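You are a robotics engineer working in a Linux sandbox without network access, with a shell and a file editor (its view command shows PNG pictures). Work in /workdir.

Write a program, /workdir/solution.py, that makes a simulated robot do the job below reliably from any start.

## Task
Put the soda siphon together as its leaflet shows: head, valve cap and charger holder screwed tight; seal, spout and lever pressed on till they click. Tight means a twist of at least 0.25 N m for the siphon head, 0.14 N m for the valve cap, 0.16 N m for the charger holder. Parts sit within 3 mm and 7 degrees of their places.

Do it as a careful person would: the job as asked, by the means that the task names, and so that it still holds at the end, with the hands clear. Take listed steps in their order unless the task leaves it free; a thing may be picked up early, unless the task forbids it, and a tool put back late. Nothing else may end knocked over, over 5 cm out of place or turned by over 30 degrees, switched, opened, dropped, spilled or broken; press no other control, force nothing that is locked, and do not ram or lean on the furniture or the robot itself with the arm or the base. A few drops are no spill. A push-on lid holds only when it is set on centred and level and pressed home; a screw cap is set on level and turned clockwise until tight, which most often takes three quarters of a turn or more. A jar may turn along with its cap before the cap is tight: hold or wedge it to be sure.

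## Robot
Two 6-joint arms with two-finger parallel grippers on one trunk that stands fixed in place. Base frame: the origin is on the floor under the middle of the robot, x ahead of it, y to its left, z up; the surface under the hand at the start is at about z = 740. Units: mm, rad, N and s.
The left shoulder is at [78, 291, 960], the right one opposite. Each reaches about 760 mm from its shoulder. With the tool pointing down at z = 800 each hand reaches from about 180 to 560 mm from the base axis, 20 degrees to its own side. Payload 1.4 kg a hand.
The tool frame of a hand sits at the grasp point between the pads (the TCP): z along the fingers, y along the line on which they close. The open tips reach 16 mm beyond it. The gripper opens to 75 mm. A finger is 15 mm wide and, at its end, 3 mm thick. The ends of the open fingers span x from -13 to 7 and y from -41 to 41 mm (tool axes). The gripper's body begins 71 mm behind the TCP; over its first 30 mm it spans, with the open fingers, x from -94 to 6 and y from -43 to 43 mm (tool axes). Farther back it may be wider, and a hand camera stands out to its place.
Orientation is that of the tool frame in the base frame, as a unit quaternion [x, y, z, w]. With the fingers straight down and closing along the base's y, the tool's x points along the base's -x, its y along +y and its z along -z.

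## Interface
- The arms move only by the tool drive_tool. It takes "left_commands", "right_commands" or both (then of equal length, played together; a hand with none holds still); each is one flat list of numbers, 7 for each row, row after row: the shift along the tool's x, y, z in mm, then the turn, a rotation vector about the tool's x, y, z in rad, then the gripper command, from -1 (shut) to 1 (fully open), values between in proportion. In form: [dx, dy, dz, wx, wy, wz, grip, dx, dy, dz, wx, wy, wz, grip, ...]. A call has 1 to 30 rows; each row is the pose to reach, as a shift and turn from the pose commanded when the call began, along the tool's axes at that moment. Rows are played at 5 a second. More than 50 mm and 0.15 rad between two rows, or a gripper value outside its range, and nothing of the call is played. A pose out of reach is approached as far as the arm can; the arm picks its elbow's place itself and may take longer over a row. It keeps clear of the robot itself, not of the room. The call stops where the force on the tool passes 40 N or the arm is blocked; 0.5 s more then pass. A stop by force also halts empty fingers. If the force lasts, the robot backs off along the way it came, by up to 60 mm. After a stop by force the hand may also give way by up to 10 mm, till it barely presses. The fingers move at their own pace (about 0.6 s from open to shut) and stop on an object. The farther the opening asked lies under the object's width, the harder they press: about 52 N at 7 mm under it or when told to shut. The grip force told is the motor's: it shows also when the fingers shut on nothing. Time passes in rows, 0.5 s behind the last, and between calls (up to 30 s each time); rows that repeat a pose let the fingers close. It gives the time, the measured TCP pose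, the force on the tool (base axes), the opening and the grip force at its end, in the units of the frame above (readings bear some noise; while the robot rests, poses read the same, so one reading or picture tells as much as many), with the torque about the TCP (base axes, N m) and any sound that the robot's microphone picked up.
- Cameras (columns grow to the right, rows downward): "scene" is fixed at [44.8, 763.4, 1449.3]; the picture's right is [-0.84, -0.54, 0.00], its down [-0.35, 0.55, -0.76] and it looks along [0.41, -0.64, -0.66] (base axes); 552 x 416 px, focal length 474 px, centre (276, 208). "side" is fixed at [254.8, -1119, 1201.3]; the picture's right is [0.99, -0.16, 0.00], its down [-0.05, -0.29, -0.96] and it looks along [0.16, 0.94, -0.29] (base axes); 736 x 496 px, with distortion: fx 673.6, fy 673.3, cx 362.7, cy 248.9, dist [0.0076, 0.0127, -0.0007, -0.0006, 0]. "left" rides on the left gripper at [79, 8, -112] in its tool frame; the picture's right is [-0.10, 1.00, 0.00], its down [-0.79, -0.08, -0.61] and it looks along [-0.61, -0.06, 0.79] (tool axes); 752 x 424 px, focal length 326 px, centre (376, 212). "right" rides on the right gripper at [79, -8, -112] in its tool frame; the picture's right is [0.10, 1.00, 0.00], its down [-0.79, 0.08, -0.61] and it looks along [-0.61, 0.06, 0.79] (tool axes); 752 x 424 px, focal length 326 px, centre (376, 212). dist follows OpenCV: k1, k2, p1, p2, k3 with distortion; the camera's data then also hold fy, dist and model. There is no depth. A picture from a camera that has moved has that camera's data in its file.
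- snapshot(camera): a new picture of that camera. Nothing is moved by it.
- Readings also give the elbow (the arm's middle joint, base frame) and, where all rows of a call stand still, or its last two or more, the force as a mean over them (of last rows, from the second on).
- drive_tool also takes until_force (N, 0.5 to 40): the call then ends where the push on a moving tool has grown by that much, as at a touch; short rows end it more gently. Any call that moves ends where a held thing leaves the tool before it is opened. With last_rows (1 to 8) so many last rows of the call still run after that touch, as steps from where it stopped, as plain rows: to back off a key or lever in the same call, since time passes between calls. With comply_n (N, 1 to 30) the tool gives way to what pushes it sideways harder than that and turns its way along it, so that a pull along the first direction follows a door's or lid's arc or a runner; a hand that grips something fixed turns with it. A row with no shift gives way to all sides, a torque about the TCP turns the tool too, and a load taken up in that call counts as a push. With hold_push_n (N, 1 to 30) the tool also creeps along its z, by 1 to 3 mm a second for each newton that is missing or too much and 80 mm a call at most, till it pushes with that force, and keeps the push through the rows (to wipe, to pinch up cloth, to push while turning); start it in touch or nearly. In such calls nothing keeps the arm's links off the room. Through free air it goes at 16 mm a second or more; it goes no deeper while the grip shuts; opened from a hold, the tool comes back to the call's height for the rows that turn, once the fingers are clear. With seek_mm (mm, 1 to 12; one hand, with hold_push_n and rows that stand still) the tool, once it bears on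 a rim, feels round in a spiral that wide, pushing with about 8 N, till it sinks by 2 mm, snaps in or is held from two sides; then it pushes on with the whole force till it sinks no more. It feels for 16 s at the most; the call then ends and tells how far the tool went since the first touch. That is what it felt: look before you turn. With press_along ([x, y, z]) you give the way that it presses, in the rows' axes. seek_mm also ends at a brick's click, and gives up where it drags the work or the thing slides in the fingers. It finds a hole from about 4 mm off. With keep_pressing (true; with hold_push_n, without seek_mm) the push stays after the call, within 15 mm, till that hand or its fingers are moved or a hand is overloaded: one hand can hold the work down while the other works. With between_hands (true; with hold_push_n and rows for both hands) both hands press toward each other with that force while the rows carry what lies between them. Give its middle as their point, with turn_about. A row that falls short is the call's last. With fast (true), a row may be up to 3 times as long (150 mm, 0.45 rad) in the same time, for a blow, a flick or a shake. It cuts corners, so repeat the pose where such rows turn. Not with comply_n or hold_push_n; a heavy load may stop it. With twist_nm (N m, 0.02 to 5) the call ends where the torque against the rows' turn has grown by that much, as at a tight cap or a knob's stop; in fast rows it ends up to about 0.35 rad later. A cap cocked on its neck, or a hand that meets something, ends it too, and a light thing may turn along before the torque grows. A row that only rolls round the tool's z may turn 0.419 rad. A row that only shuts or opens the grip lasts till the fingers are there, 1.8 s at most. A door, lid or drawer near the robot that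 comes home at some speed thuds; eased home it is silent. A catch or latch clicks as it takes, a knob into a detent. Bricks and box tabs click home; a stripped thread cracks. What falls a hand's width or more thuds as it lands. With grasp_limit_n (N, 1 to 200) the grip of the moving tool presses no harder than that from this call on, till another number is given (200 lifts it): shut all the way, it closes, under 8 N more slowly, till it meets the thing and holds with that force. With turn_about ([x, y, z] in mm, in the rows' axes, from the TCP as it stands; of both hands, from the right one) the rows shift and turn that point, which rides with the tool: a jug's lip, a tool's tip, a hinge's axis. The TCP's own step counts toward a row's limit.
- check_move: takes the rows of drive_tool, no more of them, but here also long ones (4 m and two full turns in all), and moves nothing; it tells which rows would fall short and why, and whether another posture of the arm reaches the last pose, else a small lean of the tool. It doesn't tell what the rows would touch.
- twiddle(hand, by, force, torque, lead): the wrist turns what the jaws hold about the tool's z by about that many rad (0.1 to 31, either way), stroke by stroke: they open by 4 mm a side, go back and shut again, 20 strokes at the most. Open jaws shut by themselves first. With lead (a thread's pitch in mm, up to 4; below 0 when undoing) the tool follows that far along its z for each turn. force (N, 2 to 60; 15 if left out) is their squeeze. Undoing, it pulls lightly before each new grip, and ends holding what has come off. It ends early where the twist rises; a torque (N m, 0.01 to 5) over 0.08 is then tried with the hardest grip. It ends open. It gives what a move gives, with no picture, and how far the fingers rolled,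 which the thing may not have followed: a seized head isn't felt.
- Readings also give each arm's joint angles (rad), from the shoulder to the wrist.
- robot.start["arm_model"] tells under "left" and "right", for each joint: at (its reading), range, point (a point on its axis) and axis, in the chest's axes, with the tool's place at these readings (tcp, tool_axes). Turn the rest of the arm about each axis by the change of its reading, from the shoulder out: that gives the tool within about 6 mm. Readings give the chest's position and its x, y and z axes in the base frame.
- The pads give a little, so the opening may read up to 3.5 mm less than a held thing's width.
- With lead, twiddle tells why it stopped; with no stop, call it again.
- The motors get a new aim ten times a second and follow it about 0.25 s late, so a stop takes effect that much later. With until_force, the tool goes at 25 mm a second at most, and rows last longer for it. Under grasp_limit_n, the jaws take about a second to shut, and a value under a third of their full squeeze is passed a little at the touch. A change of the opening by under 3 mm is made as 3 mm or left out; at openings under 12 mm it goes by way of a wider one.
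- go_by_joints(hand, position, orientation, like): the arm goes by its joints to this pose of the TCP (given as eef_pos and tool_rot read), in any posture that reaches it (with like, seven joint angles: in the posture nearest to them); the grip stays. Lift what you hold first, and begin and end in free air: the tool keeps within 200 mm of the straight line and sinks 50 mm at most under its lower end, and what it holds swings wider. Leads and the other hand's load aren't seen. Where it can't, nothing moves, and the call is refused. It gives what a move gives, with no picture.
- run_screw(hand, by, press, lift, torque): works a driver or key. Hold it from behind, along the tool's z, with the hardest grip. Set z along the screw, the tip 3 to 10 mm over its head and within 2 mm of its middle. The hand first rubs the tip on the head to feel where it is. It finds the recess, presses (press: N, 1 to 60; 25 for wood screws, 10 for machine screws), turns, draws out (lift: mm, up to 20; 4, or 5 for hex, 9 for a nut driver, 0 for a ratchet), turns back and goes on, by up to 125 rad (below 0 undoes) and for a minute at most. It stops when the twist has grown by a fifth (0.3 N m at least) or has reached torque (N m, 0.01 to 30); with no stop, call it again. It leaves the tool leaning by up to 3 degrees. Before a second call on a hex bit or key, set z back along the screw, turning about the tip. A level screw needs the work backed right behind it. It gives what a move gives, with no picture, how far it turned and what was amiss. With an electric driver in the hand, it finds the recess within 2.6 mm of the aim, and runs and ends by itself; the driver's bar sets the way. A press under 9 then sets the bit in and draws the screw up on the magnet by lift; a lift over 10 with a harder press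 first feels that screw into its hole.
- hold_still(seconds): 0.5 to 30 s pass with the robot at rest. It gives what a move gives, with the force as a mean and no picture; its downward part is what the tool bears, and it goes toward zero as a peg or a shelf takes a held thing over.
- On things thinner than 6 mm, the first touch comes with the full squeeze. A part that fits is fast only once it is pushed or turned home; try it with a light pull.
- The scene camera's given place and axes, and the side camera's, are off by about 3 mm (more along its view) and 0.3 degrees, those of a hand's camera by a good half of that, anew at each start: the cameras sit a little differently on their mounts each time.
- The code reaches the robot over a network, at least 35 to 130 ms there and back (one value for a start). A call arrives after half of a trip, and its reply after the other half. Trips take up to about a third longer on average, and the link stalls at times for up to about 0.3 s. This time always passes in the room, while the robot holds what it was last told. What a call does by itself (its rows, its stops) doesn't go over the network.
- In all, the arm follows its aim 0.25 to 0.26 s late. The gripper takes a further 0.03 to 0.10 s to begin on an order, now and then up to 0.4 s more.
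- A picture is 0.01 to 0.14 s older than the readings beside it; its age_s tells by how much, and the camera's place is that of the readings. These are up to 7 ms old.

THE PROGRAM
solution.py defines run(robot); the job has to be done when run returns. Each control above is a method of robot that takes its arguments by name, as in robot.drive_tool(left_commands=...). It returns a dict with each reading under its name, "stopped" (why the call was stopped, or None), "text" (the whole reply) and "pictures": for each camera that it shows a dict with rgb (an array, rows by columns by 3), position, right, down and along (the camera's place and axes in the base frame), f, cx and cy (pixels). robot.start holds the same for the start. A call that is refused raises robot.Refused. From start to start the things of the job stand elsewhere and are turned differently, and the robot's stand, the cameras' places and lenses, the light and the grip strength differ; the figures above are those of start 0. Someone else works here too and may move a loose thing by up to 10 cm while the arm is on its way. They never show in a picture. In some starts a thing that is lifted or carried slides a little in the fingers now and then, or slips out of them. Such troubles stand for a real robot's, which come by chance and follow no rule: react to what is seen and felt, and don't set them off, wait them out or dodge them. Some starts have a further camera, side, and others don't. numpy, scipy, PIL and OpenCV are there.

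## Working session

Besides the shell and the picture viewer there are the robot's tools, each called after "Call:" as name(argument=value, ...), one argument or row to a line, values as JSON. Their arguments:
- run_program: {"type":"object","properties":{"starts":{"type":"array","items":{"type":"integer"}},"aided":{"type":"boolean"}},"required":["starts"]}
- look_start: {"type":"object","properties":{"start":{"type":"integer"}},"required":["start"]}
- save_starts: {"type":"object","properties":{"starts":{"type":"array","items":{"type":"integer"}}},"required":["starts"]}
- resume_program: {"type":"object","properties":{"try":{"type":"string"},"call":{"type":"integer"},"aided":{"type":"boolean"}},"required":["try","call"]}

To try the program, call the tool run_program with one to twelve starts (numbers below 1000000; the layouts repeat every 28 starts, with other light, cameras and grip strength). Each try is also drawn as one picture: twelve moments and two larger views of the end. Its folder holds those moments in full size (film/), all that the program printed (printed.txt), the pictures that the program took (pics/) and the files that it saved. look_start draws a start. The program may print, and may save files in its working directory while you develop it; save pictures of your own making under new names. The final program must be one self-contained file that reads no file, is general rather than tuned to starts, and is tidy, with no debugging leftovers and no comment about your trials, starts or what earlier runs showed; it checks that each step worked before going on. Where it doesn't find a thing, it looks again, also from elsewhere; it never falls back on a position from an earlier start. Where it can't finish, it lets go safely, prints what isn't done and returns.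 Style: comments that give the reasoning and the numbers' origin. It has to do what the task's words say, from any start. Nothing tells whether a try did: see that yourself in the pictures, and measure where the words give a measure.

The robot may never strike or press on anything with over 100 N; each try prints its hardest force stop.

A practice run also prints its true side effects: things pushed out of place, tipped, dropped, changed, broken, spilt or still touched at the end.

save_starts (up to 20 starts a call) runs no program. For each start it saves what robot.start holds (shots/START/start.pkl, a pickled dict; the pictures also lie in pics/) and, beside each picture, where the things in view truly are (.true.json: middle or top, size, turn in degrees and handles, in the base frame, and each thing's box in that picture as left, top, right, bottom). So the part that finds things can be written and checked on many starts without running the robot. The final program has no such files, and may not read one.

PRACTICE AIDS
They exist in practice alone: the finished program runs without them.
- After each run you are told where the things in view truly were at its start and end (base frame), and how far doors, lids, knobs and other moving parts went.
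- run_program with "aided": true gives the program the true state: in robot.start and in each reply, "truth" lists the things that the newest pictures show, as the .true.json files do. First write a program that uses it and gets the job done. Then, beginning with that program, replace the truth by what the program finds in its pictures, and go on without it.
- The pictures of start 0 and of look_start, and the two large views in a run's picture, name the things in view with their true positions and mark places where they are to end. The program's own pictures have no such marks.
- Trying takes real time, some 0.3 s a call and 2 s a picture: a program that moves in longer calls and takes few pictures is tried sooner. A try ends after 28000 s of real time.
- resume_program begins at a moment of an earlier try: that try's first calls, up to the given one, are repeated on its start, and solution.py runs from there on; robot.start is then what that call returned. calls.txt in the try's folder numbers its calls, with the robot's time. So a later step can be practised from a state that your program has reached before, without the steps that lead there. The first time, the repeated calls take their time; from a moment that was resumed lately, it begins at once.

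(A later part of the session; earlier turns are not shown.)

```bash
cd /workdir; cat src/h_plans.py
```

```text
# ---------------------------------------------------------------------------
# Where each part goes, and how to hold it on the way
# ---------------------------------------------------------------------------

@dataclass
class Seat:
    parent: str
    T: np.ndarray  # the fitted part's pose on its parent
    entry: float  # how far above that it first meets anything
    rim: float = -99.0  # the height on the fitted part that fingers have to stay above
    loose: float = 0.0  # how far above its place it stands till it is screwed or pressed home
    droop: float = 5.0  # and by how many degrees it may lean till then


SEATS = {
    "collar": Seat("bottle", shift(z=157.8), 27.2),
    "sleeve": Seat("bottle", shift(z=129), 56, 56),
    "riser": Seat("bottle", shift(z=15.8), 172.3, 172.3),
    "gasket": Seat("bottle", shift(z=191.2), 5, -2, 2, 9),
    "head": Seat("bottle", shift(z=171), 28, loose=9),
    "piston": Seat("head", shift(z=40), 22, 22),
    "spring": Seat("head", shift(z=47.5), 28, 14.5),
    "cap": Seat("head", shift(z=52), 12, loose=4.5),
    "spout": Seat("head", pose(SPOUT_PIN) @ shift(z=40) @ turn("z", 180), 11.5, 0, 3, 12),
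    "seal": Seat("head", pose(INLET) @ shift(z=40), 9.5, 8.7, 3, 9),
    "charger": Seat("head", pose(INLET) @ shift(z=40), 9.7),
    "holder": Seat("head", pose(INLET) @ shift(z=40), 64, loose=6),
    "lever": Seat("head", pose(LEVER_PIN) @ shift(z=40) @ turn("z", -90), 11.5, 0, 3, 12),
}


@dataclass
class Hold:
    """A place where a part can be gripped."""
    frame: np.ndarray  # on the part, midway between the pads; they close along its y
    width: float
    round: bool = True  # whether they may as well close along any other line square to its z
    cost: float = 0.0


HOLDS = {
    "bottle": [Hold(shift(z=175), 35.2)],
    "collar": [Hold(shift(z=6), 56), Hold(shift(z=9), 56, cost=0.5)],
    "sleeve": [Hold(shift(z=57.4), 34.8), Hold(shift(z=46), 24.6, cost=1)],
    "riser": [Hold(shift(z=173.8), 31.6), Hold(shift(z=148), 8, cost=1)],
    "gasket": [Hold(shift(z=5), 34), Hold(shift(z=7), 34, cost=0.5)],
    "head": [Hold(shift(z=52), 22.4)],
    "piston": [Hold(shift(z=31), 4.8), Hold(shift(z=17), 4.8, cost=1)],
    "spring": [Hold(shift(z=12.5), 11.4), Hold(shift(z=15), 11.4)],
    "cap": [Hold(shift(z=9), 32)],
    "spout": [Hold(shift(z=10), 15.4)],
    "seal": [Hold(shift(z=10), 19), Hold(shift(z=11.7), 19)],
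    "charger": [Hold(shift(z=46), 17.6), Hold(shift(z=53), 17.6, cost=0.5)],
    "holder": [Hold(shift(z=48), 29.6)],
    "lever": [Hold(shift(z=38), 15.8), Hold(shift(z=20), 15.8), Hold(shift(62, 0, 40.6) @ turn("x", 90), 6.4, False, 1)],
}

PLAY = 7.0  # between each open finger and the part
BACK = 45.0  # the straight approach to a grasp
HOVER = 10.0  # above a part's entry, where the way through free air ends
SPINS = ROUND | {"head"}  # these may be set down turned any way about their own axis


@dataclass
class Grasp:
    hand: str
    T: np.ndarray  # the tool's pose on the part
    hold: Hold
    cost: float = 0.0

    @property
    def opening(self):
        return min(self.hold.width + 2 * PLAY, OPEN)


@dataclass
class Family:
    """Grasps between which a held part changes by no more than a spin that doesn't matter."""
    hold: Hold
    cost: float
    poses: np.ndarray


@functools.cache
def families(name):
    """All grasps in which the fingers meet a part only where they should."""
    found, (heights, backs, thick) = [], np.array(FINGER_SECTIONS[::-1]).T
    for hold, lean, depth in itertools.product(HOLDS[name], range(-170, 181, 10), (9, 6, 3.5)):
        poses = (hold.frame @ spins(10 if hold.round else 180) @ turn("y", -lean) @ DOWN @ shift(-1, 0, depth - 16))
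        tried = poses[:1] if name in ROUND else poses
        x, y, z = np.moveaxis((SHAPES[name].skin - tried[:, None, :3, 3]) @ tried[:, :3, :3], -1, 0)
        between = (x < 7) & (z < 17) & (x > np.interp(z, heights, backs) - 1)
        out = np.abs(y) - hold.width / 2
        bad = (between & (out > 0.5) & (out < PLAY + np.interp(z, heights, thick) + 3)) | ((z < -60) & (x < 15) & (x > -105))
        poses = poses[np.broadcast_to(~bad.any(axis=1), len(poses))]
        found += [Family(hold, hold.cost + (9 - depth) / 5, group)
                  for group in ([poses] if name in SPINS else poses[:, None]) if len(group)]
    return found


def strain(q, margin=0.05):
    """The cost of postures so near a limit of the arm."""
    spare = leeway(q)
    return np.where(spare < margin, np.inf, 25 * np.maximum(0.35 - spare, 0) ** 2)


def crowding(clearance, margin=2.5):
    return np.inf if clearance < margin else (NEAR - clearance) ** 2 / 60


def cheapest(costs, further, tries):
    """The least sum of a cost and a further one that is slow to reckon, and its index; None if all are infinite.

    It gives up after so many tries once something will do, else after five times as many.
    """
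    best, chosen = np.inf, None
    for count, index in enumerate(np.argsort(costs)):
        if costs[index] >= best or count >= tries * (5 if chosen is None else 1):
            break
        cost = costs[index] + further(index)
        if cost < best:
            best, chosen = cost, index
    return best, chosen


def release_height(name, T, width):
    """How far above its seat a part has to be let go, so that the fingers stay off the rim."""
    points = apply(T, hand_points("left", round(width), False)[0])
    tips = points[np.linalg.norm(points[:, :2], axis=1) < 22, 2].min(initial=999)
    return max(SEATS[name].rim + 1 - tips, SEATS[name].loose)


class Station:
    """A pose in which a part is taken or left, with what that costs in each of some families of grasps.

    A subclass tells which poses the tool passes through there, and what else speaks against a grasp.
    A plan keeps full margins; once the part is in hand, a small share of them has to do.
    """

    def __init__(self, planner, rooms, name, T, kinds, share=1.0):
        self.planner, self.rooms, self.name, self.T, self.kinds, self.known = planner, rooms, name, T, kinds, {}
        self.share, self.around = share, planner.bodies(name, *SIDE)
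        self.starts = np.cumsum([0] + [len(family.poses) for family in kinds])
        self.poses = np.concatenate([family.poses for family in kinds])
        bias = self.bias() + np.repeat(planner.whim(len(kinds)), np.diff(self.starts))
        fine, self.costs = np.isfinite(bias), {hand: bias.copy() for hand in rooms}
        way = self.way(fine)
        for hand, costs in self.costs.items():
            costs[fine] += strain(planner.posture(hand, way), 0.07 * share - 0.02).max(axis=0, initial=0)
            for degrees in self.pivots:
                costs[fine] += 2 * (leeway(planner.posture(hand, way[0] @ turn("y", degrees))) < 0)
        self.rough = np.array([np.minimum.reduceat(costs, self.starts[:-1]) for costs in self.costs.values()])

    def least(self, extra=0.0):
        """The cost of the best grasp of all, given extra costs by hand and family."""
        hands, count = list(self.rooms), len(self.kinds)
        return cheapest((self.rough + extra + [family.cost for family in self.kinds]).ravel(), lambda index: (
            self.best(hands[index // count], index % count)[0] - self.rough.flat[index]), 8)[0]

    def hidden(self, hand, T):
        """Whether something else stands between the hand's camera and its fingertips, which would then work blindly."""
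        eye, tips = apply(T @ shift(z=-18), camera_mount(hand)[:3, 3]), apply(T, (0, 0, 8))
        return cast(self.around, eye, unit(tips - eye)[None])[0][0] < math.dist(eye, tips) - 15

    def best(self, hand, kind):
        """The cost and the tool's pose on the part for the best of a family, the things around allowed for."""
        def further(index):
            clearance = NEAR
            for T in self.way([self.starts[kind] + index])[:, 0]:
                opening = min(self.kinds[kind].hold.width + 2 * self.play, OPEN)
                clearance = min(clearance, self.rooms[hand].clearance(T, self.planner.posture(hand, T), opening))
                if clearance < 2.5 * self.share:
                    break
            cost = crowding(clearance, 2.5 * self.share)
            return cost if np.isinf(cost) else cost + 4 * self.hidden(hand, self.T @ self.poses[self.starts[kind] + index])

        if (hand, kind) not in self.known:
            cost, index = cheapest(self.costs[hand][self.starts[kind]:self.starts[kind + 1]], further, 4)
            self.known[hand, kind] = cost, None if index is None else self.kinds[kind].poses[index]
        return self.known[hand, kind]


class OnTable(Station):
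    play, pivots = PLAY, ()

    def bias(self):
        """Best are fingers that point down and close on a level line."""
        tools = self.T @ self.poses
        slant, down = np.abs(tools[:, 2, 1]), -tools[:, 2, 2]
        tips = tools[:, 2] @ (6, 0, 16, 1)
        fine = (down > 0.25 * self.share) & (slant < 0.7 - 0.1 * self.share) & (tips > TABLE + 0.7 * self.share)
        return np.where(fine, 3 * slant + 2 * (1 - down), np.inf)

    def way(self, which):
        tools = self.T @ self.poses[which]
        return np.array([tools, tools @ shift(z=-BACK / 2), tools @ shift(z=-BACK), shift(z=25) @ tools])


class OnSeat(Station):
    play, pivots = 3.0, (-7, 7)  # the hand has to make up for a part that pivots between the pads

    def bias(self):
        self.low = np.repeat([release_height(self.name, family.poses[0], family.hold.width) for family in self.kinds],
                             np.diff(self.starts))
        # The part has to be well inside its seat's mouth before it is let go.
        seat = SEATS[self.name]
        highest = max((seat.rim if seat.rim > 0 else seat.entry) - 1.5 - 3 * self.share, seat.loose)
        return np.where(self.low <= highest, self.low / 15, np.inf)

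    def way(self, which):
        tools, entry = self.T @ self.poses[which], SEATS[self.name].entry
        low = tools.copy()
        low[:, 2, 3] += self.low[which] + 3
        return np.array([low, low @ shift(z=-15), low @ shift(z=-35), shift(z=entry / 2 + HOVER) @ tools,
                         shift(z=entry + HOVER) @ tools])


def rough_transfer(start, end):
    """Hands by families: the cost of taking a part from one station to another, the things around left aside."""
    return start.rough + end.rough + [family.cost for family in start.kinds]


def transfer(start, end):
    """The best grasp that takes a part from one station to another, or None."""
    hands, count = list(start.rooms), len(start.kinds)

    def further(index):
        row, kind = divmod(index, count)
        there = end.best(hands[row], kind)[0] - end.rough[row, kind]
        return there if np.isinf(there) else there + start.best(hands[row], kind)[0] - start.rough[row, kind]

    cost, index = cheapest(rough_transfer(start, end).ravel(), further, 30)
    if index is not None:
        hand, kind = hands[index // count], index % count
        return Grasp(hand, start.best(hand, kind)[1], start.kinds[kind].hold, cost)


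class Planner(Arms):
    def __init__(self, robot):
        super().__init__(robot)
        self.setbacks = 0

    def whim(self, count):
        """Costs by chance, which grow with each setback in a step, so that what failed isn't just repeated."""
        return 0.5 * max(self.setbacks - 1, 0) * self.chance.random(count)

    def seat(self, name):
        return self.pose(SEATS[name].parent) @ SEATS[name].T

    def height(self, name):
        """How far a part is above its seat."""
        return (inv(self.seat(name)) @ self.pose(name))[2, 3]

    def rooms(self, *but):
        """What each arm has to keep clear of while the other is parked."""
        return {hand: Room(self, hand, OTHER[hand], *but) for hand in SIDE}

    def free_spots(self, name):
        """Places on bare table with room for a thing, well apart, the best first."""
        inland = CELL * (cv2.distanceTransform(np.uint8(self.vacant), cv2.DIST_L2, 5) - 0.5)
        free = cKDTree(np.vstack([apply(self.pose(other), SHAPES[other].skin)[:, :2]
                                  for other in self.things() if other != name])).query(PLACES)[0]
        radius = 45 if name == "bottle" else SHAPES[name].radius
        costs = np.maximum(65 + radius - free, 0) ** 2 / 900
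        costs += np.linalg.norm((PLACES - (320 if name == "bottle" else 390, 0)) * (1, 0.8), axis=2) / 40
        if name == "bottle":
            # Up at the head, the fingers can point down only within 385 mm of a shoulder.
            costs += np.maximum(np.linalg.norm(np.abs(PLACES) - shoulder("left")[:2], axis=2) - 370, 0) / 15
        costs[(np.minimum(free, inland) < radius + 15) | (PLACES[..., 0] < 250)] = np.inf
        while np.isfinite(costs).any():
            spot = PLACES.reshape(-1, 2)[costs.argmin()]
            costs[np.linalg.norm(PLACES - spot, axis=2) < 90] = np.inf
            yield spot

    def plan(self, name, share=1.0, good=6):
        """The grasp in which to lift a part, and the station to set it down at first if no good grasp also fits it."""
        rooms, kinds = self.rooms(), families(name)
        here = OnTable(self, rooms, name, self.pose(name), kinds, share)
        seat = OnSeat(self, rooms, name, self.seat(name), kinds, share)
        direct = transfer(here, seat)
        if direct and direct.cost < good:
            return direct, None
        stops = [OnTable(self, rooms, name, resting(name, tilt, *spot, degrees), kinds)
                 for spot in itertools.islice(self.free_spots(name), 5) for tilt in SETTLED[name]
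                 for degrees in ([0] if name in SPINS and tilt % 180 == 0 else range(0, 360, 30))]

        def further(index):
            with self.supposing(name, stops[index].T):
                stops[index].rooms = self.rooms()
            legs = transfer(here, stops[index]), transfer(stops[index], seat)
            return sum(leg.cost if leg else np.inf for leg in legs) - rough[index]

        rough = np.array([rough_transfer(here, stop).min() + rough_transfer(stop, seat).min() for stop in stops])
        cost, index = cheapest(rough, further, 6)
        # Setting a part down on the way has to be worth it.
        if index is None or (direct and direct.cost < cost / 2 + 3):
            return direct, None
        return transfer(here, stops[index]), stops[index]

    def view(self, hand, spot, radius, across, drop=0):
        """Takes a hand's camera to see a spot well, at a wide angle to other lines of sight; tells whether it could."""
        # A large thing is seen from farther off, and one on the table also from higher up, clear of its neighbours.
        low = spot[2] < TABLE + 60
        others, wide, steepness = self.bodies(*SIDE), max(radius - 35, 0) / 3 + 6 * low, 55 if low else 30
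        worker = gripper(OTHER[hand], shift(z=-min(drop, 12)) @ self.pose(OTHER[hand]), self.opening[OTHER[hand]])
        targets = spot + np.mgrid[-1:2, -1:2, -1:2].reshape(3, -1).T * (radius / 2, radius / 2, 5)
        # The spot is put in the upper half of the picture, which the fingers leave free.
        fars, holds = zip(*[(far, shift(z=-far) @ turn("z", roll) @ turn("x", -up) @ turn("y", aside)
                             @ inv(camera_mount(hand))) for far in np.array((150, 190, 240, 310)) + 9 * wide
                            for roll in range(0, 360, 30) for aside, up in ((0, 14), (-20, 12), (20, 12))])
        poses, costs = [], []
        for around, down in itertools.product(range(0, 360, 15), (12, 22, 35, 50, 65)):
            sight = turn("z", around) @ turn("y", 90 + down)
            eye = spot - 200 * sight[:3, 2]
            rays, lengths = unit(targets - eye), np.linalg.norm(targets - eye, axis=1)
            hidden = (cast(others, eye, rays)[0] < lengths - 2 * radius) | (cast(worker, eye, rays)[0] < lengths)
            cost = 5 * hidden.mean() + abs(down - steepness) / (30 if low else 50)
            cost += sum(2.5 * (unit(line[:2]) @ unit(sight[:2, 2])) ** 2 for line in across)
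            poses.extend(pose(spot) @ sight @ holds)
            costs.extend(cost + np.array(fars) / 80)
        room, postures = Room(self, hand, drop=drop), self.posture(hand, np.array(poses))

        def further(index):
            clearance = room.clearance(poses[index], postures[index], OPEN, True) - wide
            return np.inf if clearance < 18 else max(35 - clearance, 0) / 20

        costs = costs + strain(postures, 0.1) + self.whim(len(costs))
        for _ in range(4):
            if (index := cheapest(costs, further, 200)[1]) is None:
                break
            try:
                self.travel(hand, poses[index], OPEN, (20, 20))
                return True
            except NoWay:
                costs[np.abs(postures - postures[index]).max(axis=1) < 0.6] = np.inf
        return False
```

```bash
cd /workdir; cat src/i_skills.py
```

```text
# ---------------------------------------------------------------------------
# Looking, picking up and setting down
# ---------------------------------------------------------------------------

# These six views of each hand cover the table in reach, and their turns show the wrist's errors.
SURVEY = [(290, 190, 1010, 0, -2), (380, 220, 1030, 0, 14), (470, 220, 1050, 0, 30), (400, 90, 1000, 80, 0),
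          (430, 330, 1000, -80, 0), (330, 300, 995, 90, -12)]
SQUEEZE = {"riser": 20, "gasket": 10, "seal": 4, "spring": 10}  # N; thin plastic, rubber and the spring would give


class Hands(Planner):
    def __init__(self, robot):
        super().__init__(robot)
        self.held = dict.fromkeys(SIDE)  # the Hold that each hand grips
        self.set_on = set()  # parts that were last let go on their seats
        self.presumed = set()  # those of them that weren't seen there, but nowhere else either

    def load(self, hand):
        return next((name for name in self.things() if self.parent[name] == hand), None)

    def look(self, hands, *wanted):
        """Takes pictures and learns from all in them. Tells which things were seen in place and which missed."""
        pictures, seen = [self.snap(hand) for hand in hands], {}
        on_head = [name for name in wanted if self.parent[name] == "head"]
        for name in set(on_head) - SPINS:
            if min(self.grip.values()) > 0:  # shut fingers hold it still, and would pass for its edges
                self.find_swing(name, pictures)
        # A fit of the spring in its tower would take the tower's edges for its own.
        sunk = {"spring"} & {name for name in on_head if self.height(name) < 9}
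        for picture in pictures:
            for name, there in self.see(picture, set(wanted) - sunk).items():
                seen[name] = there or seen.get(name, False)
        if sunk or ("spring" in on_head and not seen.get("spring")):
            seen["spring"] = self.find_spring(pictures)
        return seen

    def miss(self, name):
        self.strayed.add(name)
        return Trouble(f"the {name} isn't where it was")

    def park(self, hand):
        goal = aimed(hand, *PARKED)
        if np.linalg.norm(gap(self.pose(hand), goal)[:3]) > 30:
            self.travel(hand, goal)

    def survey(self):
        """Pictures of the whole table. Every survey after the first takes them from a little elsewhere."""
        pictures, aside = [], np.array([40, 60, 15, 25, 5]) * bool(self.support)
        for hand in SIDE:
            self.park(hand)
        for hand in [hand for hand in SIDE if not self.held[hand]]:
            for view in SURVEY:
                goal = aimed(hand, *(view + aside * self.chance.uniform(-1, 1, 5)))
                q = self.posture(hand, goal)
                if leeway(q) > 0 and Room(self, hand).clearance(goal, q, OPEN, True) > 20:
                    self.travel(hand, goal, OPEN)
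                    pictures.append(self.snap(hand))
                    self.see_fingers(pictures[-1])
                    self.see(pictures[-1], [])
            self.park(hand)
        return pictures

    def close_views(self, hand, spot, radius):
        """Goes on to each of two views of a spot that lie at a wide angle."""
        across = []
        self.park(OTHER[hand])
        for _ in range(2):
            if self.view(hand, spot, radius, across):
                yield
                across = [spot - self.pose(hand + " eye")[:3, 3]]

    def free_hand(self, spot):
        hand = "left" if spot[1] > 0 else "right"
        return OTHER[hand] if self.held[hand] else hand

    def inspect(self, name):
        """Seeks a thing in close pictures of where it was thought to be."""
        self.strayed.add(name)
        spot, pictures = apply(self.pose(name), SHAPES[name].middle), []
        hand, stack = self.free_hand(spot), name in self.parent.values()
        for _ in self.close_views(hand, spot + 40 * stack * UP, SHAPES[name].radius):
            pictures.append(self.snap(hand))
            self.see(pictures[-1], [])
        if pictures and stack:
            self.find_siphon(pictures)
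        elif pictures:
            self.find(pictures, [name], spot)

    def seek(self, name):
        """Looks for a thing where it last was, then all over the table. What shows but faintly gets a close look."""
        if name in self.parent:
            self.inspect(name)
        if name in self.strayed and name not in self.parent.values():
            self.find(self.survey(), [name])
            if name not in self.strayed and self.support[name] < 0.6:
                self.inspect(name)
        if name in self.strayed:
            if name not in self.set_on:
                raise Trouble(f"the {name} is nowhere to be seen")
            seat = SEATS[name]
            self.add(name, seat.parent, seat.T @ shift(z=seat.loose / 2), np.diag(sigmas((1, 1, 1 + seat.loose / 2), 2) ** 2))
            self.strayed.remove(name)
            self.presumed.add(name)

    def begin(self):
        """Finds all things on the table."""
        for hand in SIDE:
            x, y, z = self.read[hand][:3, 3]
            if z < 985 and self.floor > TABLE:
                self.slide(hand, pose((min(x, 400), y, 990), self.read[hand]))
        if self.floor > TABLE:
            pictures = self.survey()
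            # The boldest things set the cameras right. The leaflet comes next, as its print may pass for a small part.
            self.find(pictures, list(CUES)[:7])
            if "bottle" in self.strayed:
                raise Trouble("the bottle is nowhere to be seen")
            self.find_leaflet(pictures)
            self.find_table(pictures)
            self.find(pictures)
            self.floor = TABLE
        for name in SEATS:
            if name in self.strayed or self.support[name] < 0.5:
                self.seek(name)
                self.support[name] = 1

    def close_in(self, name, hand, T, opening, stops):
        """Brings a hand to the pose T on a thing, looking anew when it is so many mm from there."""
        anchors = {name} | ({"head"} if self.parent[name] == "head" else set())
        for back in stops:
            self.slide(hand, self.pose(name) @ T @ shift(z=-back))
            self.unsettle(name, 1 + back / 12)
            seen = self.look([hand], *anchors)
            if {seen[anchor] for anchor in anchors if anchor in seen} == {False}:
                raise self.miss(self.root(name))
            if self.grip[hand] != opening:
                self.fingers(hand, opening)
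        goal = self.pose(name) @ T
        self.slide(hand, goal, 8)
        self.settle(hand, goal, within=0.7)

    def squeeze(self, name, hand, width, force):
        self.fingers(hand, 0, grasp_limit_n=force)
        if not self.grips(hand, width):
            raise self.miss(self.root(name))

    def grips(self, hand, width):
        """Whether the fingers have stopped on something so wide. The pads give by up to 3.5 mm."""
        return max(width - 5, 0.6) < self.opening[hand] < width + 3

    def pick(self, name, grasp):
        hand, lift, base = grasp.hand, 25, self.parent[name]
        if base:
            lift = max(SEATS[name].entry + HOVER - self.height(name), 5)
        self.park(OTHER[hand])
        self.presumed.discard(name)
        near = self.pose(name) @ grasp.T @ shift(z=-BACK)
        roomy = Room(self, hand).clearance(near, self.posture(hand, near), OPEN) > 8
        self.travel(hand, near, OPEN if roomy else grasp.opening)
        self.close_in(name, hand, grasp.T, grasp.opening, (BACK, 18))
        self.squeeze(name, hand, grasp.hold.width, SQUEEZE.get(name, 200))
        # The pads centre the part between them and set its sides along them.
        pads = pose(apply(self.pose(name), grasp.hold.frame[:3, 3]), self.pose(hand))
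        off = apply(inv(self.pose(hand)), pads[:3, 3])[1]
        self.hang(name, hand, pose(-off * pads[:3, 1]) @ self.pose(name), pads, (1, 0, 1, 1, 1, 1),
                  sigmas((0.5, 0.2, 0.5), (0.5, 1.5, 0.5)))
        self.held[hand] = grasp.hold
        self.set_on.discard(name)
        if base and angle((T := self.pose(name))[:3, 2], UP) < 20:  # it would jam if it were drawn out leaning
            self.slide(hand, pose(T[:3, 3], swing(T[:3, 2], UP) @ T[:3, :3]) @ inv(self.local[name]), 4)
        goal = shift(z=lift) @ self.pose(hand)
        self.slide(hand, goal, 8)
        self.settle(hand, goal, within=6)  # a load makes the wrist sag
        self.look([hand], name)

    def aim(self, kind, name, T):
        """The pose, spun as suits the arm, in which to leave a held part at a station; None if there is none."""
        hand, grasp = self.parent[name], inv(self.local[name])
        family = Family(self.held[hand], 0, spins(10 if name in SPINS else 360) @ grasp)
        _, best = kind(self, {hand: Room(self, hand, OTHER[hand])}, name, T, [family], 0.2).best(hand, 0)
        return None if best is None else T @ best @ inv(grasp)

    def let_go(self, name, parent, T, spread, play):
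        hand = self.parent[name]
        self.fingers(hand, self.held[hand].width + 2 * play)
        self.add(name, parent, inv(self.pose(parent)) @ T, spread)
        self.held[hand] = None

    def set_down(self, name, T=None):
        """Puts a held thing on the table: at a pose if that can be done, else wherever it can."""
        # Where the fingers reach below it, it has to be let go a little above the table.
        anywhere = (shift(z=lift) @ resting(name, tilt, *spot, degrees) for lift in (0, 3, 8, 18)
                    for spot in itertools.islice(self.free_spots(name), 5)
                    for tilt in RESTS[name] for degrees in range(0, 360, 360 if name in SPINS and tilt % 180 == 0 else 30))
        aims = (self.aim(OnTable, name, T) for T in itertools.chain([] if T is None else [T], anywhere))
        hand, T = self.parent[name], next((T for T in aims if T is not None), None)
        if T is None:
            raise Trouble(f"the {name} can't be set down")
        self.park(OTHER[hand])
        self.travel(hand, shift(z=25) @ T @ inv(self.local[name]))
        self.unsettle(name)
        self.look([hand], name)
        self.slide(hand, shift(z=4) @ T @ inv(self.local[name]), 8)
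        self.step(hand, (lowest(name, T) - 1 - lowest(name, self.pose(name))) * UP, 1.5)
        off = gap(T, self.pose(name))[:3]
        if np.linalg.norm(off) > 15 or lowest(name, self.pose(name)) > lowest(name, T) + 7:
            self.vacant &= np.linalg.norm(PLACES - T[:2, 3], axis=2) > 30
            self.step(hand, 30 * UP)
            raise Trouble(f"the {name} doesn't come down on the table")
        T = shift(*off[:2], TABLE - lowest(name, T)) @ T
        self.let_go(name, None, T, resting_spread(name, T, 4, 4), PLAY)
        self.withdraw(hand, BACK)
        self.loosen(hand, sigmas(2, 0.3))
        if not self.look([hand], name).get(name):
            self.seek(name)

    def hemmed(self, spot):
        """How many of the parts round a spot no hand could take, each in its turn, if the bottle stood there."""
        names = list(SEATS)
        with self.supposing("bottle", shift(*spot, TABLE)):
            return sum(OnTable(self, self.rooms(*names[:k]), name, self.pose(name), families(name)).least() > 7
                       for k, name in enumerate(names) if math.dist(self.pose(name)[:2, 3], spot) < 250)

    def move_bottle(self):
        """Stands the bottle where both arms can work on it, and it is in the way of as little as may be."""
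        if self.parent["bottle"]:
            return self.set_down("bottle")
        rooms, kinds = self.rooms(), families("bottle")
        here = OnTable(self, rooms, "bottle", self.pose("bottle"), kinds)
        for spot in sorted(itertools.islice(self.free_spots("bottle"), 4), key=self.hemmed):
            if np.linalg.norm(spot - here.T[:2, 3]) < 25:
                return
            there = OnTable(self, rooms, "bottle", shift(*spot, TABLE), kinds)
            if grasp := transfer(here, there):
                self.pick("bottle", grasp)
                return self.set_down("bottle", there.T)

    def fetch(self, name):
        """Takes a part in hand so that it can be fitted, by way of the table if need be."""
        for good in (6, 12, 99):
            grasp, stop = self.plan(name, 1, good)
            if grasp is None:
                grasp, stop = self.plan(name, 0.45, good)
            if grasp is None:
                self.strayed.add(name)  # it may not lie quite as it seemed to
                raise Trouble(f"there is no way to take the {name}")
            self.pick(name, grasp)
            if stop is None:
                return
            self.set_down(name, stop.T)
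        raise Trouble(f"the {name} doesn't come to lie as it should")


# ---------------------------------------------------------------------------
# Fitting the parts
# ---------------------------------------------------------------------------

class Fitter(Hands):
    def __init__(self, robot):
        super().__init__(robot)
        self.seated, self.done = set(), []  # parts that are on their seats, and those that need nothing more

    def tool_for(self, name, height, aside=(0, 0, 0), spun=None):
        """The tool's pose that has the held part above its seat."""
        seat = self.seat(name)
        if name in SPINS:
            seat = seat @ turn("z", heading((inv(seat) @ (self.pose(name) if spun is None else spun))[:3, 0]))
        return pose(aside) @ seat @ shift(z=height) @ inv(self.local[name])

    def watch(self, hand, spot, drop, anew=False):
        """Brings the other hand's camera to see a spot from the side, leaving this hand room to go down."""
        other = OTHER[hand]
        lines = [spot - self.pose(each + " eye")[:3, 3] for each in [hand] + [other, other] * anew]
        self.view(other, spot, 12, lines, drop)

    def carry(self, name):
        """Takes a held part to just above its entry, with the other hand watching."""
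        hand, entry, T = self.parent[name], SEATS[name].entry, self.aim(OnSeat, name, self.seat(name))
        if T is None:
            self.set_down(name)
            raise Trouble(f"the {name} can't be fitted as it was held")
        self.park(OTHER[hand])
        self.travel(hand, self.tool_for(name, entry + HOVER + 3, spun=T))
        self.watch(hand, apply(T, (0, 0, entry + 3)), self.height(name))

    def sight(self, name, doubt):
        """Looks with both cameras at a held part and its seat, which may both have moved; tells whether the part shows."""
        hand, base = self.parent[name], SEATS[name].parent
        pictures = [self.snap(hand), self.snap(OTHER[hand])]
        for share in (doubt, 3, 6):
            self.unsettle(name, share)
            self.unsettle(base, share / 2)
            seen = [self.see(picture, (name, base)) for picture in pictures]
            part, seat = ({each.get(thing) for each in seen} - {None} for thing in (name, base))
            if False not in part and seat != {False}:
                break
        if seat == {False}:
            raise self.miss("bottle")
        if part == {False} or angle(self.pose(name)[:3, 2], UP) > 12:
            raise Trouble(f"the {name} has turned in the fingers")
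        return True in part

    def lower(self, name, goal, aside):
        """Lowers a held part towards a height above its seat; tells whether it got there.

        The arm is a spring of 1 to 3 N/mm, so a part that is caught shows as a lag behind the command, as a force,
        or by being pushed aside. Short steps keep all that small: 2 N sideways would tip the bottle.
        """
        hand, entry, lag, forces = self.parent[name], SEATS[name].entry, -1.0, []  # friction takes up the first mm
        while (now := self.height(name)) > goal + 0.6:
            way = (gap(self.pose(name), self.seat(name))[:3] + aside)[:2]
            if np.linalg.norm(way) > 2.5 and len(forces) > 1 and now < entry + 1:
                return False
            down = 1.5 if now > entry - 4 or now < goal + 3 or lag > 1 else 8 if goal + 16 < now < entry - 16 else 2.5
            reply = self.step(hand, (*np.clip(0.45 * way, -1, 1) * (lag < 1), -down), max(down / 3, 1.6))
            lag = max(0.8 * lag + down - (now - self.height(name)), 0)
            forces.append(reply[hand + "_ft_force"][2])
            if lag > 2.3 or (len(forces) > 2 and forces[-1] > np.median(forces[:-1]) + 4):
                return False
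        return True

    def insert(self, name):
        """Pecks at a seat till the part goes in as far as the fingers allow.

        The closest fits have 0.4 mm of play, and both the pictures and each move are off by about as much. So a
        part that is caught is lifted and tried again close by, in a widening pattern and with other views of it.
        """
        hand, seat = self.parent[name], SEATS[name]
        level, shows = seat.entry, self.sight(name, 1.5)
        self.slide(hand, self.tool_for(name, level + HOVER), 6)
        for peck in range(16):
            if peck % 4 == 3 or not shows:
                self.slide(hand, self.tool_for(name, seat.entry + HOVER), 6)
                self.watch(hand, apply(self.seat(name), (0, 0, seat.entry + 3)), self.height(name), True)
                level = seat.entry
            aside = 0.28 * math.sqrt(peck) * turn("z", 137.5 * peck)[:3, 0]
            self.slide(hand, self.tool_for(name, level + 4.5, aside), 4)
            shows = self.sight(name, 0.6 if peck else 0.3)
            if not shows and level == seat.entry:
                continue
            self.slide(hand, self.tool_for(name, level + 4, aside), 4)
            goal = release_height(name, inv(self.local[name]), self.held[hand].width)
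            enough = min(goal + 2, (seat.rim if seat.rim > 0 else seat.entry) - 1)
            if self.lower(name, goal, aside) or self.height(name) < enough:
                # A light part may have been pushed up between the pads instead.
                self.sight(name, 1)
                if self.height(name) < enough and np.linalg.norm(gap(self.pose(name), self.seat(name))[:2]) < 2.7:
                    return
            self.step(hand, 4 * UP, 2)
            level, shows = min(self.height(name) + 8, seat.entry), True
        raise Trouble(f"the {name} doesn't go in")

    def proud(self, name):
        """How far above its seat a part stands that has been set on but not yet fastened."""
        return 0 if name in CLICKS and self.clicked else SEATS[name].loose

    def release(self, name):
        """Lets a part go in its seat, and checks that it stays there."""
        hand = self.parent[name]
        T = self.tool_for(name, self.proud(name)) @ self.local[name]
        # A spout or lever droops by 6 degrees on its pin, and may swing on it.
        spread = sigmas((0.7, 0.7, 2), (1.5, 1.5, 3) if name in SPINS else (2, 5, 0))
        wide = min(self.held[hand].width + 2 * PLAY, OPEN)
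        roomy = Room(self, hand).clearance(self.pose(hand), self.q[hand], wide) > 4
        self.let_go(name, SEATS[name].parent, T, np.diag(spread ** 2), PLAY if roomy else 3)
        self.set_on.add(name)
        self.withdraw(hand, 35)
        self.check(name, [hand, OTHER[hand]])

    def sits(self, name, hands):
        """Whether a part is seen to be set on as it should, or is hidden in its seat."""
        def looks():
            if hands:
                yield hands
                self.loosen(name, sigmas((1.5, 1.5, 5), 5))
                yield hands
            spot = apply(self.seat(name), (0, 0, SEATS[name].entry))
            hand = self.free_hand(spot)
            for _ in self.close_views(hand, spot, 15):
                yield [hand]

        shown = False
        for cameras in looks():
            seen = self.look(cameras, name, SEATS[name].parent).get(name)
            shown, off = seen or (shown and seen is None), inv(self.seat(name)) @ self.pose(name)
            # A part on its way home is no worse off than one that has just been set on.
            if ((seen is not False or name in self.presumed) and np.abs(off[:2, 3]).max() < 2.7
                    and -2.7 < off[2, 3] < self.proud(name) + 2.7 and angle(off[:3, 2], UP) < SEATS[name].droop):
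                self.seated.add(name)
                return True
        self.seated.discard(name)
        if not shown:
            self.strayed.add(name)
        return False

    def check(self, name, hands):
        if not self.sits(name, hands):
            raise Trouble(f"the {name} doesn't sit as it should")
```

```bash
cd /workdir; cat src/j_fasten.py src/k_job.py
```

```text
# ---------------------------------------------------------------------------
# Screwing and pressing
# ---------------------------------------------------------------------------

# Where each screwed part is gripped, and the twist (N m) that the task asks for.
THREADS = {"head": (Hold(shift(z=53), 22.4), 0.25), "cap": (Hold(shift(z=11), 32), 0.14),
           "holder": (Hold(shift(z=62), 29.6), 0.16)}
# Where each part that clicks is pressed. Spout and lever are gripped, since they lock at whatever bearing they have
# when they click. The seal ends flush with its ring, so the fingertips, 10 mm apart, just bear on it.
CLICKS = {"spout": Hold(shift(z=13), 15.4, False), "seal": Hold(shift(z=9.7), 10), "lever": Hold(shift(z=39), 15.8, False)}


def from_above(middle, degrees, lean, depth):
    """Tool poses that lean about the pads' line, with the fingertips so deep beyond a point."""
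    return pose(middle) @ np.array([turn("z", a) for a in degrees]) @ turn("y", -lean) @ DOWN @ shift(-1, 0, depth - 16)


class Fastener(Fitter):
    def downward(self, hand, force):
        """A push from the fingertips that ends well within the bottle's foot, and so can't tip it."""
        way = self.pose("bottle")[:3, 3] - apply(self.pose(hand), (0, 0, 12))
        return force * unit(way * (0.7, 0.7, 1))

    def stroke(self, name, degrees=None):
        """The cost, hand, first tool pose on the seat, and sweep of the best stroke that turns a screwed part.

        With degrees, it is the whole siphon that is to turn so far, with this part for a handle.
        """
        hold, options = THREADS[name][0], []
        middle = apply(self.seat(name) @ shift(z=self.height(name) if name in self.seated else 0), hold.frame[:3, 3])
        axis = self.pose("bottle")[:3, 3] if degrees else middle
        sweeps = np.arange(0, min(degrees or 150, 150) + 10, 10)
        turns = pose(axis) @ np.array([turn("z", -a) for a in sweeps]) @ pose(-axis)
        for hand, room in self.rooms(name).items():
            for lean in (10, 15, 20, 25, 35):
                firsts = from_above(middle, range(0, 360, 10), lean, 8)
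                poses = turns[:, None] @ firsts
                postures = self.posture(hand, np.array([poses, shift(z=-10) @ poses, poses @ shift(z=-20)]))
                free = leeway(postures).min(axis=0) > 0.08
                clear = [within and room.clearance(T, q, hold.width + 2 * PLAY) > 3
                         for T, q, within in zip(firsts, postures[0, 0], free[0])]
                free &= [np.roll(clear, 0 if degrees else k) for k in range(len(sweeps))]
                sweep = 10 * free.cumprod(axis=0).sum(axis=0) - 10
                if sweep.max() >= min(40, sweeps[-1]):
                    first = np.flatnonzero(sweep == sweep.max())
                    options.append(((sweeps[-1] - sweep.max()) / 30 + lean / 15, hand,
                                    inv(self.seat(name)) @ firsts[first[len(first) // 2]], sweep.max()))
        return min(options, key=lambda option: option[0], default=(np.inf, None, None, 0))

    def reach(self, name, hand, T, opening):
        """Takes a hand to 20 mm short of a pose on the siphon."""
        if hand is None:
            raise Trouble(f"no hand can get at the {name}")
        self.park(OTHER[hand])
        self.travel(hand, (self.seat if name in SPINS else self.pose)(name) @ T @ shift(z=-20), opening)

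    def turn_siphon(self, degrees):
        """Turns the siphon clockwise on the table by its topmost screwed part, which can't come loose that way."""
        name = [name for name in THREADS if name in self.done][-1]
        width = THREADS[name][0].width
        while degrees > 7:
            _, hand, T, sweep = self.stroke(name, degrees)
            self.reach(name, hand, T, width + 2 * PLAY)
            self.close_in(name, hand, inv(self.pose(name)) @ self.seat(name) @ T, width + 2 * PLAY, (20,))
            self.squeeze(name, hand, width, 200)
            before = self.pose("head")
            turned = self.spin(hand, self.pose("bottle")[:3, 3], min(sweep, degrees))
            self.local["bottle"] = self.local["bottle"] @ turn("z", -turned)
            self.fingers(hand, width + 2 * PLAY)
            self.withdraw(hand, 25)
            self.loosen("bottle", sigmas((3, 3, 0), (0, 0, 5)))
            seen = self.look([hand], name, "head")
            if not (seen.get(name) or seen.get("head")):
                raise self.miss("bottle")
            degrees -= max((-heading((inv(before) @ self.pose("head"))[:3, 0]) + 20) % 360 - 20, 5)

    def screw(self, name):
        """Screws a part down, stroke by stroke. All three threads take three turns."""
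        (hold, torque), seat = THREADS[name], SEATS[name]
        _, hand, T, sweep = self.stroke(name)
        self.reach(name, hand, T, hold.width + 2 * PLAY)
        first, total = (self.seat(name) @ T)[:3, :3], 0
        while total < 1500:
            middle = apply(self.pose(name), hold.frame[:3, 3])
            grasp = inv(self.pose(name)) @ pose(middle, first) @ shift(-1, 0, 8 - 16)
            self.close_in(name, hand, grasp, hold.width + 2 * PLAY, (0,) if total else (20, 0))
            self.squeeze(name, hand, hold.width, 200)
            # Pressed on the table, the bottle stands a twist of 0.025 N m for each newton.
            self.bear(hand, self.downward(hand, 12))
            middle = apply(self.pose(name), hold.frame[:3, 3])
            turned, tight = self.spin(hand, middle, sweep, twist_nm=0.15), False
            if self.last["stopped"]:
                more, tight = self.tighten(hand, middle, torque)
                turned += more
            self.bear(hand, np.zeros(3))
            self.fingers(hand, hold.width + 2 * PLAY)
            sunk = min(seat.loose * turned / 1080, self.height(name))
            self.local[name] = self.local[name] @ shift(z=-sunk) @ turn("z", -turned)
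            self.loosen(name, sigmas((0, 0, 0.3), (0, 0, 5)))
            self.unsettle(name, 3 if tight else 2)
            if tight:
                self.withdraw(hand, 25)
            self.look([hand], name, "head")
            if tight and self.height(name) < seat.loose / 2:
                return
            if tight:
                raise Trouble(f"the {name} jams before it is home")
            self.spin(hand, middle, -turned)
            total += max(turned, 30)
        self.seated.discard(name)
        raise Trouble(f"the thread of the {name} doesn't take")

    def tighten(self, hand, middle, torque):
        """Twists in small steps up to twice the torque. Tells how far that went and whether the torque was reached.

        The joints' friction puts up to 0.15 N m into the reading, and the bottle turns along before it can do harm.
        """
        self.bear(hand, self.downward(hand, 7 + 55 * torque))
        turned, most = 0, 0
        for _ in range(8):
            turned += self.spin(hand, middle, 2)
            most = max(most, self.last[hand + "_ft_torque"][2])
            if most > 2 * torque + 0.1:
                break
        turned += self.spin(hand, middle, -2)
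        return turned, most > torque + 0.15

    def pressing(self, name):
        """The cost, hand and tool pose on the seat that suit pressing a part home."""
        hold, options = CLICKS[name], []
        middle = apply(self.seat(name), hold.frame[:3, 3])
        bearings = np.arange(0, 360, 15 if hold.round else 180) + heading(self.seat(name)[:3, 0])
        poses = np.concatenate([from_above(middle, bearings, lean, 0) for lean in range(-15, 36, 5)])
        poses = poses @ (shift(x=-0.3) if hold.round else shift(z=7))
        line = unit((self.pose("bottle")[:3, 3] - middle) * (0.7, 0.7, 1))
        # A part that has swung on its pin is gripped as it stands, and turned back.
        swung = self.pose(name) @ inv(self.seat(name)) if name in self.seated and not hold.round else pose()
        above, met = shift(z=4) @ poses, shift(z=4) @ swung @ poses
        ways = np.array([above, met, met @ shift(z=-20), above @ shift(z=-20), shift(z=-15) @ poses])
        for hand, room in self.rooms(name).items():
            postures = self.posture(hand, ways)
            # The wrist is soft, so it had best lie on the line of the push.
            wrists = poses[:, :3] @ np.r_[-WRIST_TO_TCP, 1] - middle
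            costs = strain(postures, 0.1).max(axis=0) + np.linalg.norm(np.cross(wrists, line), axis=1) / 25
            opening = hold.width + (0 if hold.round else 2 * PLAY)
            cost, index = cheapest(costs + self.whim(len(costs)), lambda k: crowding(min(
                room.clearance(T, q, opening) for T, q in zip(ways[:3, k], postures[:3, k]))), 20)
            if index is not None:
                options.append((cost, hand, inv(self.seat(name)) @ poses[index]))
        return min(options, key=lambda option: option[0], default=(np.inf, None, None))

    def press(self, name):
        hold, (_, hand, T) = CLICKS[name], self.pressing(name)
        opening = hold.width + (0 if hold.round else 2 * PLAY)
        self.reach(name, hand, T, opening)
        self.watch(hand, apply(self.pose(name), hold.frame[:3, 3]), 25)
        self.unsettle(name, 2)
        self.look([hand, OTHER[hand]], name, "head")
        if hold.round:
            above = shift(z=self.height(name) + 3)
            self.close_in(name, hand, inv(self.pose(name)) @ self.seat(name) @ above @ T, opening, (4,))
            self.step(hand, -3 * UP, 1)
        else:
            self.close_in(name, hand, T, opening, (8,))
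            self.squeeze(name, hand, hold.width, 200)
            self.straighten(name, hand)
        self.push(hand)
        self.fingers(hand, opening)
        self.withdraw(hand, 25)
        if self.clicked:
            self.local[name] = self.local[name] @ shift(z=-self.height(name))
        self.loosen(name, sigmas((0.2, 0.2, 1.5), 2))
        self.unsettle(name, 2)
        if not self.clicked:
            self.check(name, [hand, OTHER[hand]])
            raise Trouble(f"the {name} doesn't click")
        self.look([hand, OTHER[hand]], name, "head")

    def straighten(self, name, hand):
        """Sets a gripped part upright on its pin and turns it to its bearing."""
        for turns in range(5):
            self.loosen(name, sigmas(0.2, (2, 2, 1)))
            self.unsettle(name, 0.5)
            seen = self.look([hand, OTHER[hand]], name, "head").get(name)
            off = gap(self.pose(name), self.seat(name)) * (0, 0, 0, 1, 1, 1)
            if seen and np.abs(off / sigmas(1, (3, 3, 1.5))).max() < 1 + turns / 4:
                return
            straight = nudge(self.pose(name), off)
            self.slide(hand, straight @ inv(self.pose(name)) @ self.pose(hand), 4)
            self.local[name] = inv(self.pose("head")) @ straight
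        raise Trouble(f"the {name} doesn't come to point the right way")

    def push(self, hand):
        """Pushes ever harder till something clicks, staying under the robot's force stop at 40 N."""
        start, way = apply(self.pose(hand), (0, 0, 16)), self.downward(hand, 1)
        for force in range(6, 60, 3):
            reply = self.bear(hand, force * way)
            slid = np.linalg.norm((apply(self.pose(hand), (0, 0, 16)) - start)[:2]) > 12
            if self.clicked or slid or reply["stopped"] or np.linalg.norm(reply[hand + "_ft_force"]) > 37:
                break
        self.bear(hand, np.zeros(3))


# ---------------------------------------------------------------------------
# The job
# ---------------------------------------------------------------------------

TRIES = 10  # for each step


class Job(Fastener):
    def effort(self, name):
        """The cost of what is still to do with a part, as the siphon now stands."""
        cost = self.stroke(name)[0] if name in THREADS else self.pressing(name)[0] if name in CLICKS else 0
        if name in self.seated:
            return cost
        rooms, kinds = self.rooms(name), families(name)
        here, seat = OnTable(self, rooms, name, self.pose(name), kinds), OnSeat(self, rooms, name, self.seat(name), kinds)
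        # A grasp that can't be had where the part lies can be had after setting it down elsewhere,
        # and what can't be fastened as it stands may yet be after another turn.
        return seat.least(np.minimum(here.rough, np.minimum.reduceat(here.bias(), here.starts[:-1]) + 4)) + min(cost, 12)

    def orient(self, name):
        """Turns the siphon so that a seat off its axis lies well for the hands."""
        if not SEATS[name].T[:2, 3].any():
            return
        turns = np.arange(0, 360, 30)

        def turned(index, reckon):
            with self.supposing("bottle", self.pose("bottle") @ turn("z", -turns[index])):
                return reckon(name)

        costs = (turns > 0) * 2 + turns / 180 + [turned(index, self.effort) for index in range(len(turns))]
        _, index = cheapest(costs, lambda index: 0 if name in self.seated or turned(index, self.plan)[0] else 50, 6)
        if index:
            self.turn_siphon(turns[index])

    def mount(self, name):
        if self.parent[name] == SEATS[name].parent and name not in self.seated:
            self.sits(name, [])
        if self.parent[name] in SIDE and self.setbacks % 3 == 2:
            self.set_down(name)  # a new grasp may do better
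        if name not in self.seated:
            if self.parent[name] not in SIDE:
                self.orient(name)
                self.fetch(name)
            self.carry(name)
            self.insert(name)
            self.release(name)
        if name in THREADS or (name in CLICKS and not self.clicked):
            if self.effort(name) > 8:
                self.orient(name)
            (self.screw if name in THREADS else self.press)(name)
        self.done.append(name)

    def back_off(self):
        """Ends any push, and takes the hands out of the work."""
        for hand in SIDE:
            if self.force[hand].any():
                self.bear(hand, np.zeros(3))
        # An empty hand that is in the clear goes first, as it may be in the other's way.
        clearances = {hand: Room(self, hand, OTHER[hand]).clearance_at(self.q[hand]) for hand in SIDE}
        for hand in sorted(SIDE, key=lambda hand: (bool(self.load(hand)), -clearances[hand])):
            name = self.load(hand)
            if name:
                self.fingers(hand, 0)
                if not self.grips(hand, self.held[hand].width):
                    T = resting(name, RESTS[name][0], *self.pose(name)[:2, 3], 0)
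                    self.add(name, None, T, resting_spread(name, T, 5, 5))
                    self.strayed.add(name)
                    self.held[hand] = name = None
            if name in SEATS and np.linalg.norm(gap(self.pose(name), self.seat(name))[:2]) < 15:
                self.slide(hand, shift(z=max(SEATS[name].entry + HOVER - self.height(name), 0)) @ self.pose(hand), 6)
            elif not name and clearances[hand] < 15:
                self.fingers(hand, self.opening[hand] + PLAY)
                self.withdraw(hand, BACK)
            elif not name:
                self.park(hand)

    def recover(self):
        """Finds again what has strayed. Setbacks that go on may come from the siphon having been moved."""
        if self.setbacks % 3 == 0 and "bottle" in self.parent.values():
            self.strayed.add("bottle")
        for name in self.things():
            if name in self.strayed:
                self.seek(name)

    def attempt(self, step, *args):
        """Does a step, starting over from where things stand after each setback."""
        for self.setbacks in range(TRIES):
            try:
                if self.setbacks:
                    self.back_off()
                    if step != self.finish:
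                        self.recover()
                return step(*args)
            except (Trouble, self.robot.Refused) as trouble:
                print(f"Setback: {trouble}.")
        raise Trouble("too many setbacks")

    def finish(self):
        """Leaves both hands empty and clear of everything."""
        self.back_off()
        for hand in SIDE:
            if name := self.load(hand):
                self.set_down(name)
        for hand in SIDE:
            self.park(hand)

    def work(self):
        self.attempt(self.begin)
        self.attempt(self.move_bottle)
        for name in SEATS:
            self.clicked = False
            self.attempt(self.mount, name)


def run(robot):
    job = Job(robot)
    try:
        job.work()
        print("The siphon is put together.")
    except Trouble:
        print("Not done:", ", ".join(name for name in SEATS if name not in job.done))
    try:
        job.attempt(job.finish)
    except Trouble:
        print("Not done: taking the hands clear.")
```

```bash
cd /workdir; export OPENBLAS_NUM_THREADS=1; cat tools/t_dry.py; (timeout 500 python tools/t_dry.py 0 3 > /tmp/dry3.txt 2>&1 &) ; sleep 1
```

```text
# dry run of the whole job with perfect arms and no pictures: finds exceptions, missing plans and routes
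exec(open('/workdir/tools/fake.py').read())
import traceback
EDGE={0:230,1:280,2:280,4:320,5:220,6:270,7:310,9:270,10:270,11:370,12:270,15:220,16:220,17:220}
class Fake:
    class Refused(Exception): pass
    def __init__(s,w): s.w=w; s.T={h:w.read[h] for h in SIDE}; s.g=dict.fromkeys(SIDE,75.); s.t=0; s.n=0; s.width=0; s.turned=0; s.catch=0; s.cmd=dict(s.T); s.push=False
    def drive_tool(s,**kw):
        h='left' if 'left_commands' in kw else 'right'; rows=np.reshape(kw[h+'_commands'],(-1,7)); s.n+=1; s.t+=len(rows)/5+.7; stop=None; text=''
        assert len(rows)<=30; P=[pose()]+[pose(r[:3],rot(r[3:6])) for r in rows]
        for a,b in zip(P,P[1:]):
            d=gap(a,b)
            if np.linalg.norm(d[:3])>50 or np.linalg.norm(d[3:])>.15: raise s.Refused(f'row too long {d}')
        if not(s.w.force[h].any() or s.push): 
            for p in P:
                if leeway(joints(h,s.T[h]@p))<-.05: print('   beyond limits',joints(h,s.T[h]@p)); break
        if not s.push: s.T[h]=s.T[h]@P[-1]
        want=(rows[-1,6]+1)*37.5; s.g[h]=want if want>1 else s.width-1
        if 'twist_nm' in kw:
            s.turned+=1
            if s.turned%7==0: stop='twist'
        r=dict(stopped=stop,text=text,time_s=s.t,heard='snap' if s.push and s.w.force[h][2]<-15 else '')
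        for k in SIDE:
            r.update({k+'_eef_pos':s.T[k][:3,3],k+'_tool_rot':Rotation.from_matrix(s.T[k][:3,:3]).as_quat(),k+'_joint angles':np.insert(joints(k,s.T[k]),2,0),k+'_gripper_width':s.g[k],k+'_ft_force':np.zeros(3),k+'_ft_torque':np.array([0,0,.7])})
        return r
class Dry(Job):
    def look(s,hands,*wanted): s.robot.n+=len(hands); return dict.fromkeys(wanted,True)
    def snap(s,h): s.robot.n+=1
    def see(s,p,wanted,others=True): return dict.fromkeys(wanted,True)
    def squeeze(s,name,hand,width,force): s.robot.width=width; super().squeeze(name,hand,width,force)
    def bear(s,h,f):
        s.robot.push=True; r=super().bear(h,f); s.robot.push=False; return r
    def lower(s,name,goal,aside):
        s.robot.catch+=1
        if s.robot.catch<=CATCH: super().lower(name,SEATS[name].entry,aside); return False
        s.robot.catch=0; return super().lower(name,goal,aside)
    def pick(s,m,g): s.out.append(f'{m[:3]} {g.hand[0]}{g.cost:.1f}/{angle(g.T[:3,2],-UP):.0f}'); super().pick(m,g)
    def turn_siphon(s,d): s.out.append(f'turn{d}'); super().turn_siphon(d)
    def fetch(s,m):
        try: super().fetch(m)
        except Trouble as e:
            pickle.dump((0,{k:v for k,v in s.__dict__.items() if k not in('robot','last','chance','held')}),open(f'/tmp/fetch{n}{m}.pkl','wb')); raise
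    def recover(s): s.strayed.clear()
    def view(s,*a):
        v=super().view(*a)
        if not v: s.out.append('NOVIEW')
        return v
    def screw(s,m):
        s.robot.turned=0; super().screw(m)
    def tighten(s,h,mid,tq):
        for m in THREADS:
            if m in s.seated and m not in s.done: s.local[m]=s.local[m]@shift(z=-s.height(m))
        return super().tighten(h,mid,tq)
_route=Room.route
def route(s,a,b,m):
    try: return _route(s,a,b,m)
    except Trouble:
        print('   route',s.hand,[x.name for x in traceback.extract_stack()][-6:-2],a,b,'clear',round(s.clearance_at(a),1),round(s.clearance_at(b),1),'out',outreach(a).round(),outreach(b).round(),chain(s.hand,a)[0][:3,3],chain(s.hand,b)[0][:3,3])
        w=s.sight; pickle.dump((0,{k:v for k,v in w.__dict__.items() if k not in('robot','last','chance','held')}|dict(held=dict.fromkeys(SIDE),ab=(s.hand,a,b))),open(f'/tmp/route{n}.pkl','wb')); raise
Room.route=route
CATCH=int(sys.argv[1])
for n in map(int,sys.argv[2:]):
    w=world(n,Dry); t0=time.time(); w.out=[]; w.force={h:np.zeros(3) for h in SIDE}
    for h in SIDE: w.errors[h][:]=0
    near=min(w.pose(m)[0,3] for m in w.things()); w.vacant=PLACES[...,0]>EDGE.get(n,max(near-70,200)); w.robot=Fake(w); TRIES=3
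    try:
        w.attempt(w.move_bottle); w.out[-1:]=[f'{x}>{w.pose("bottle")[:2,3].round()}' for x in w.out[-1:]]
        for m in SEATS:
            w.clicked=False
            try:
                if m not in w.parent: raise Trouble('?')
                w.attempt(w.mount,m)
            except Trouble as e:
                w.out.append(m.upper()+' FAILED'); w.add(m,SEATS[m].parent,SEATS[m].T,np.zeros((6,6))); w.seated.add(m); w.done.append(m); w.held=dict.fromkeys(SIDE); w.strayed.clear()
        w.attempt(w.finish)
    except Exception: traceback.print_exc()
    print(n,' | '.join(w.out),f'cpu {time.time()-t0:.0f} robot {w.robot.t:.0f} calls {w.robot.n}',flush=True)
```

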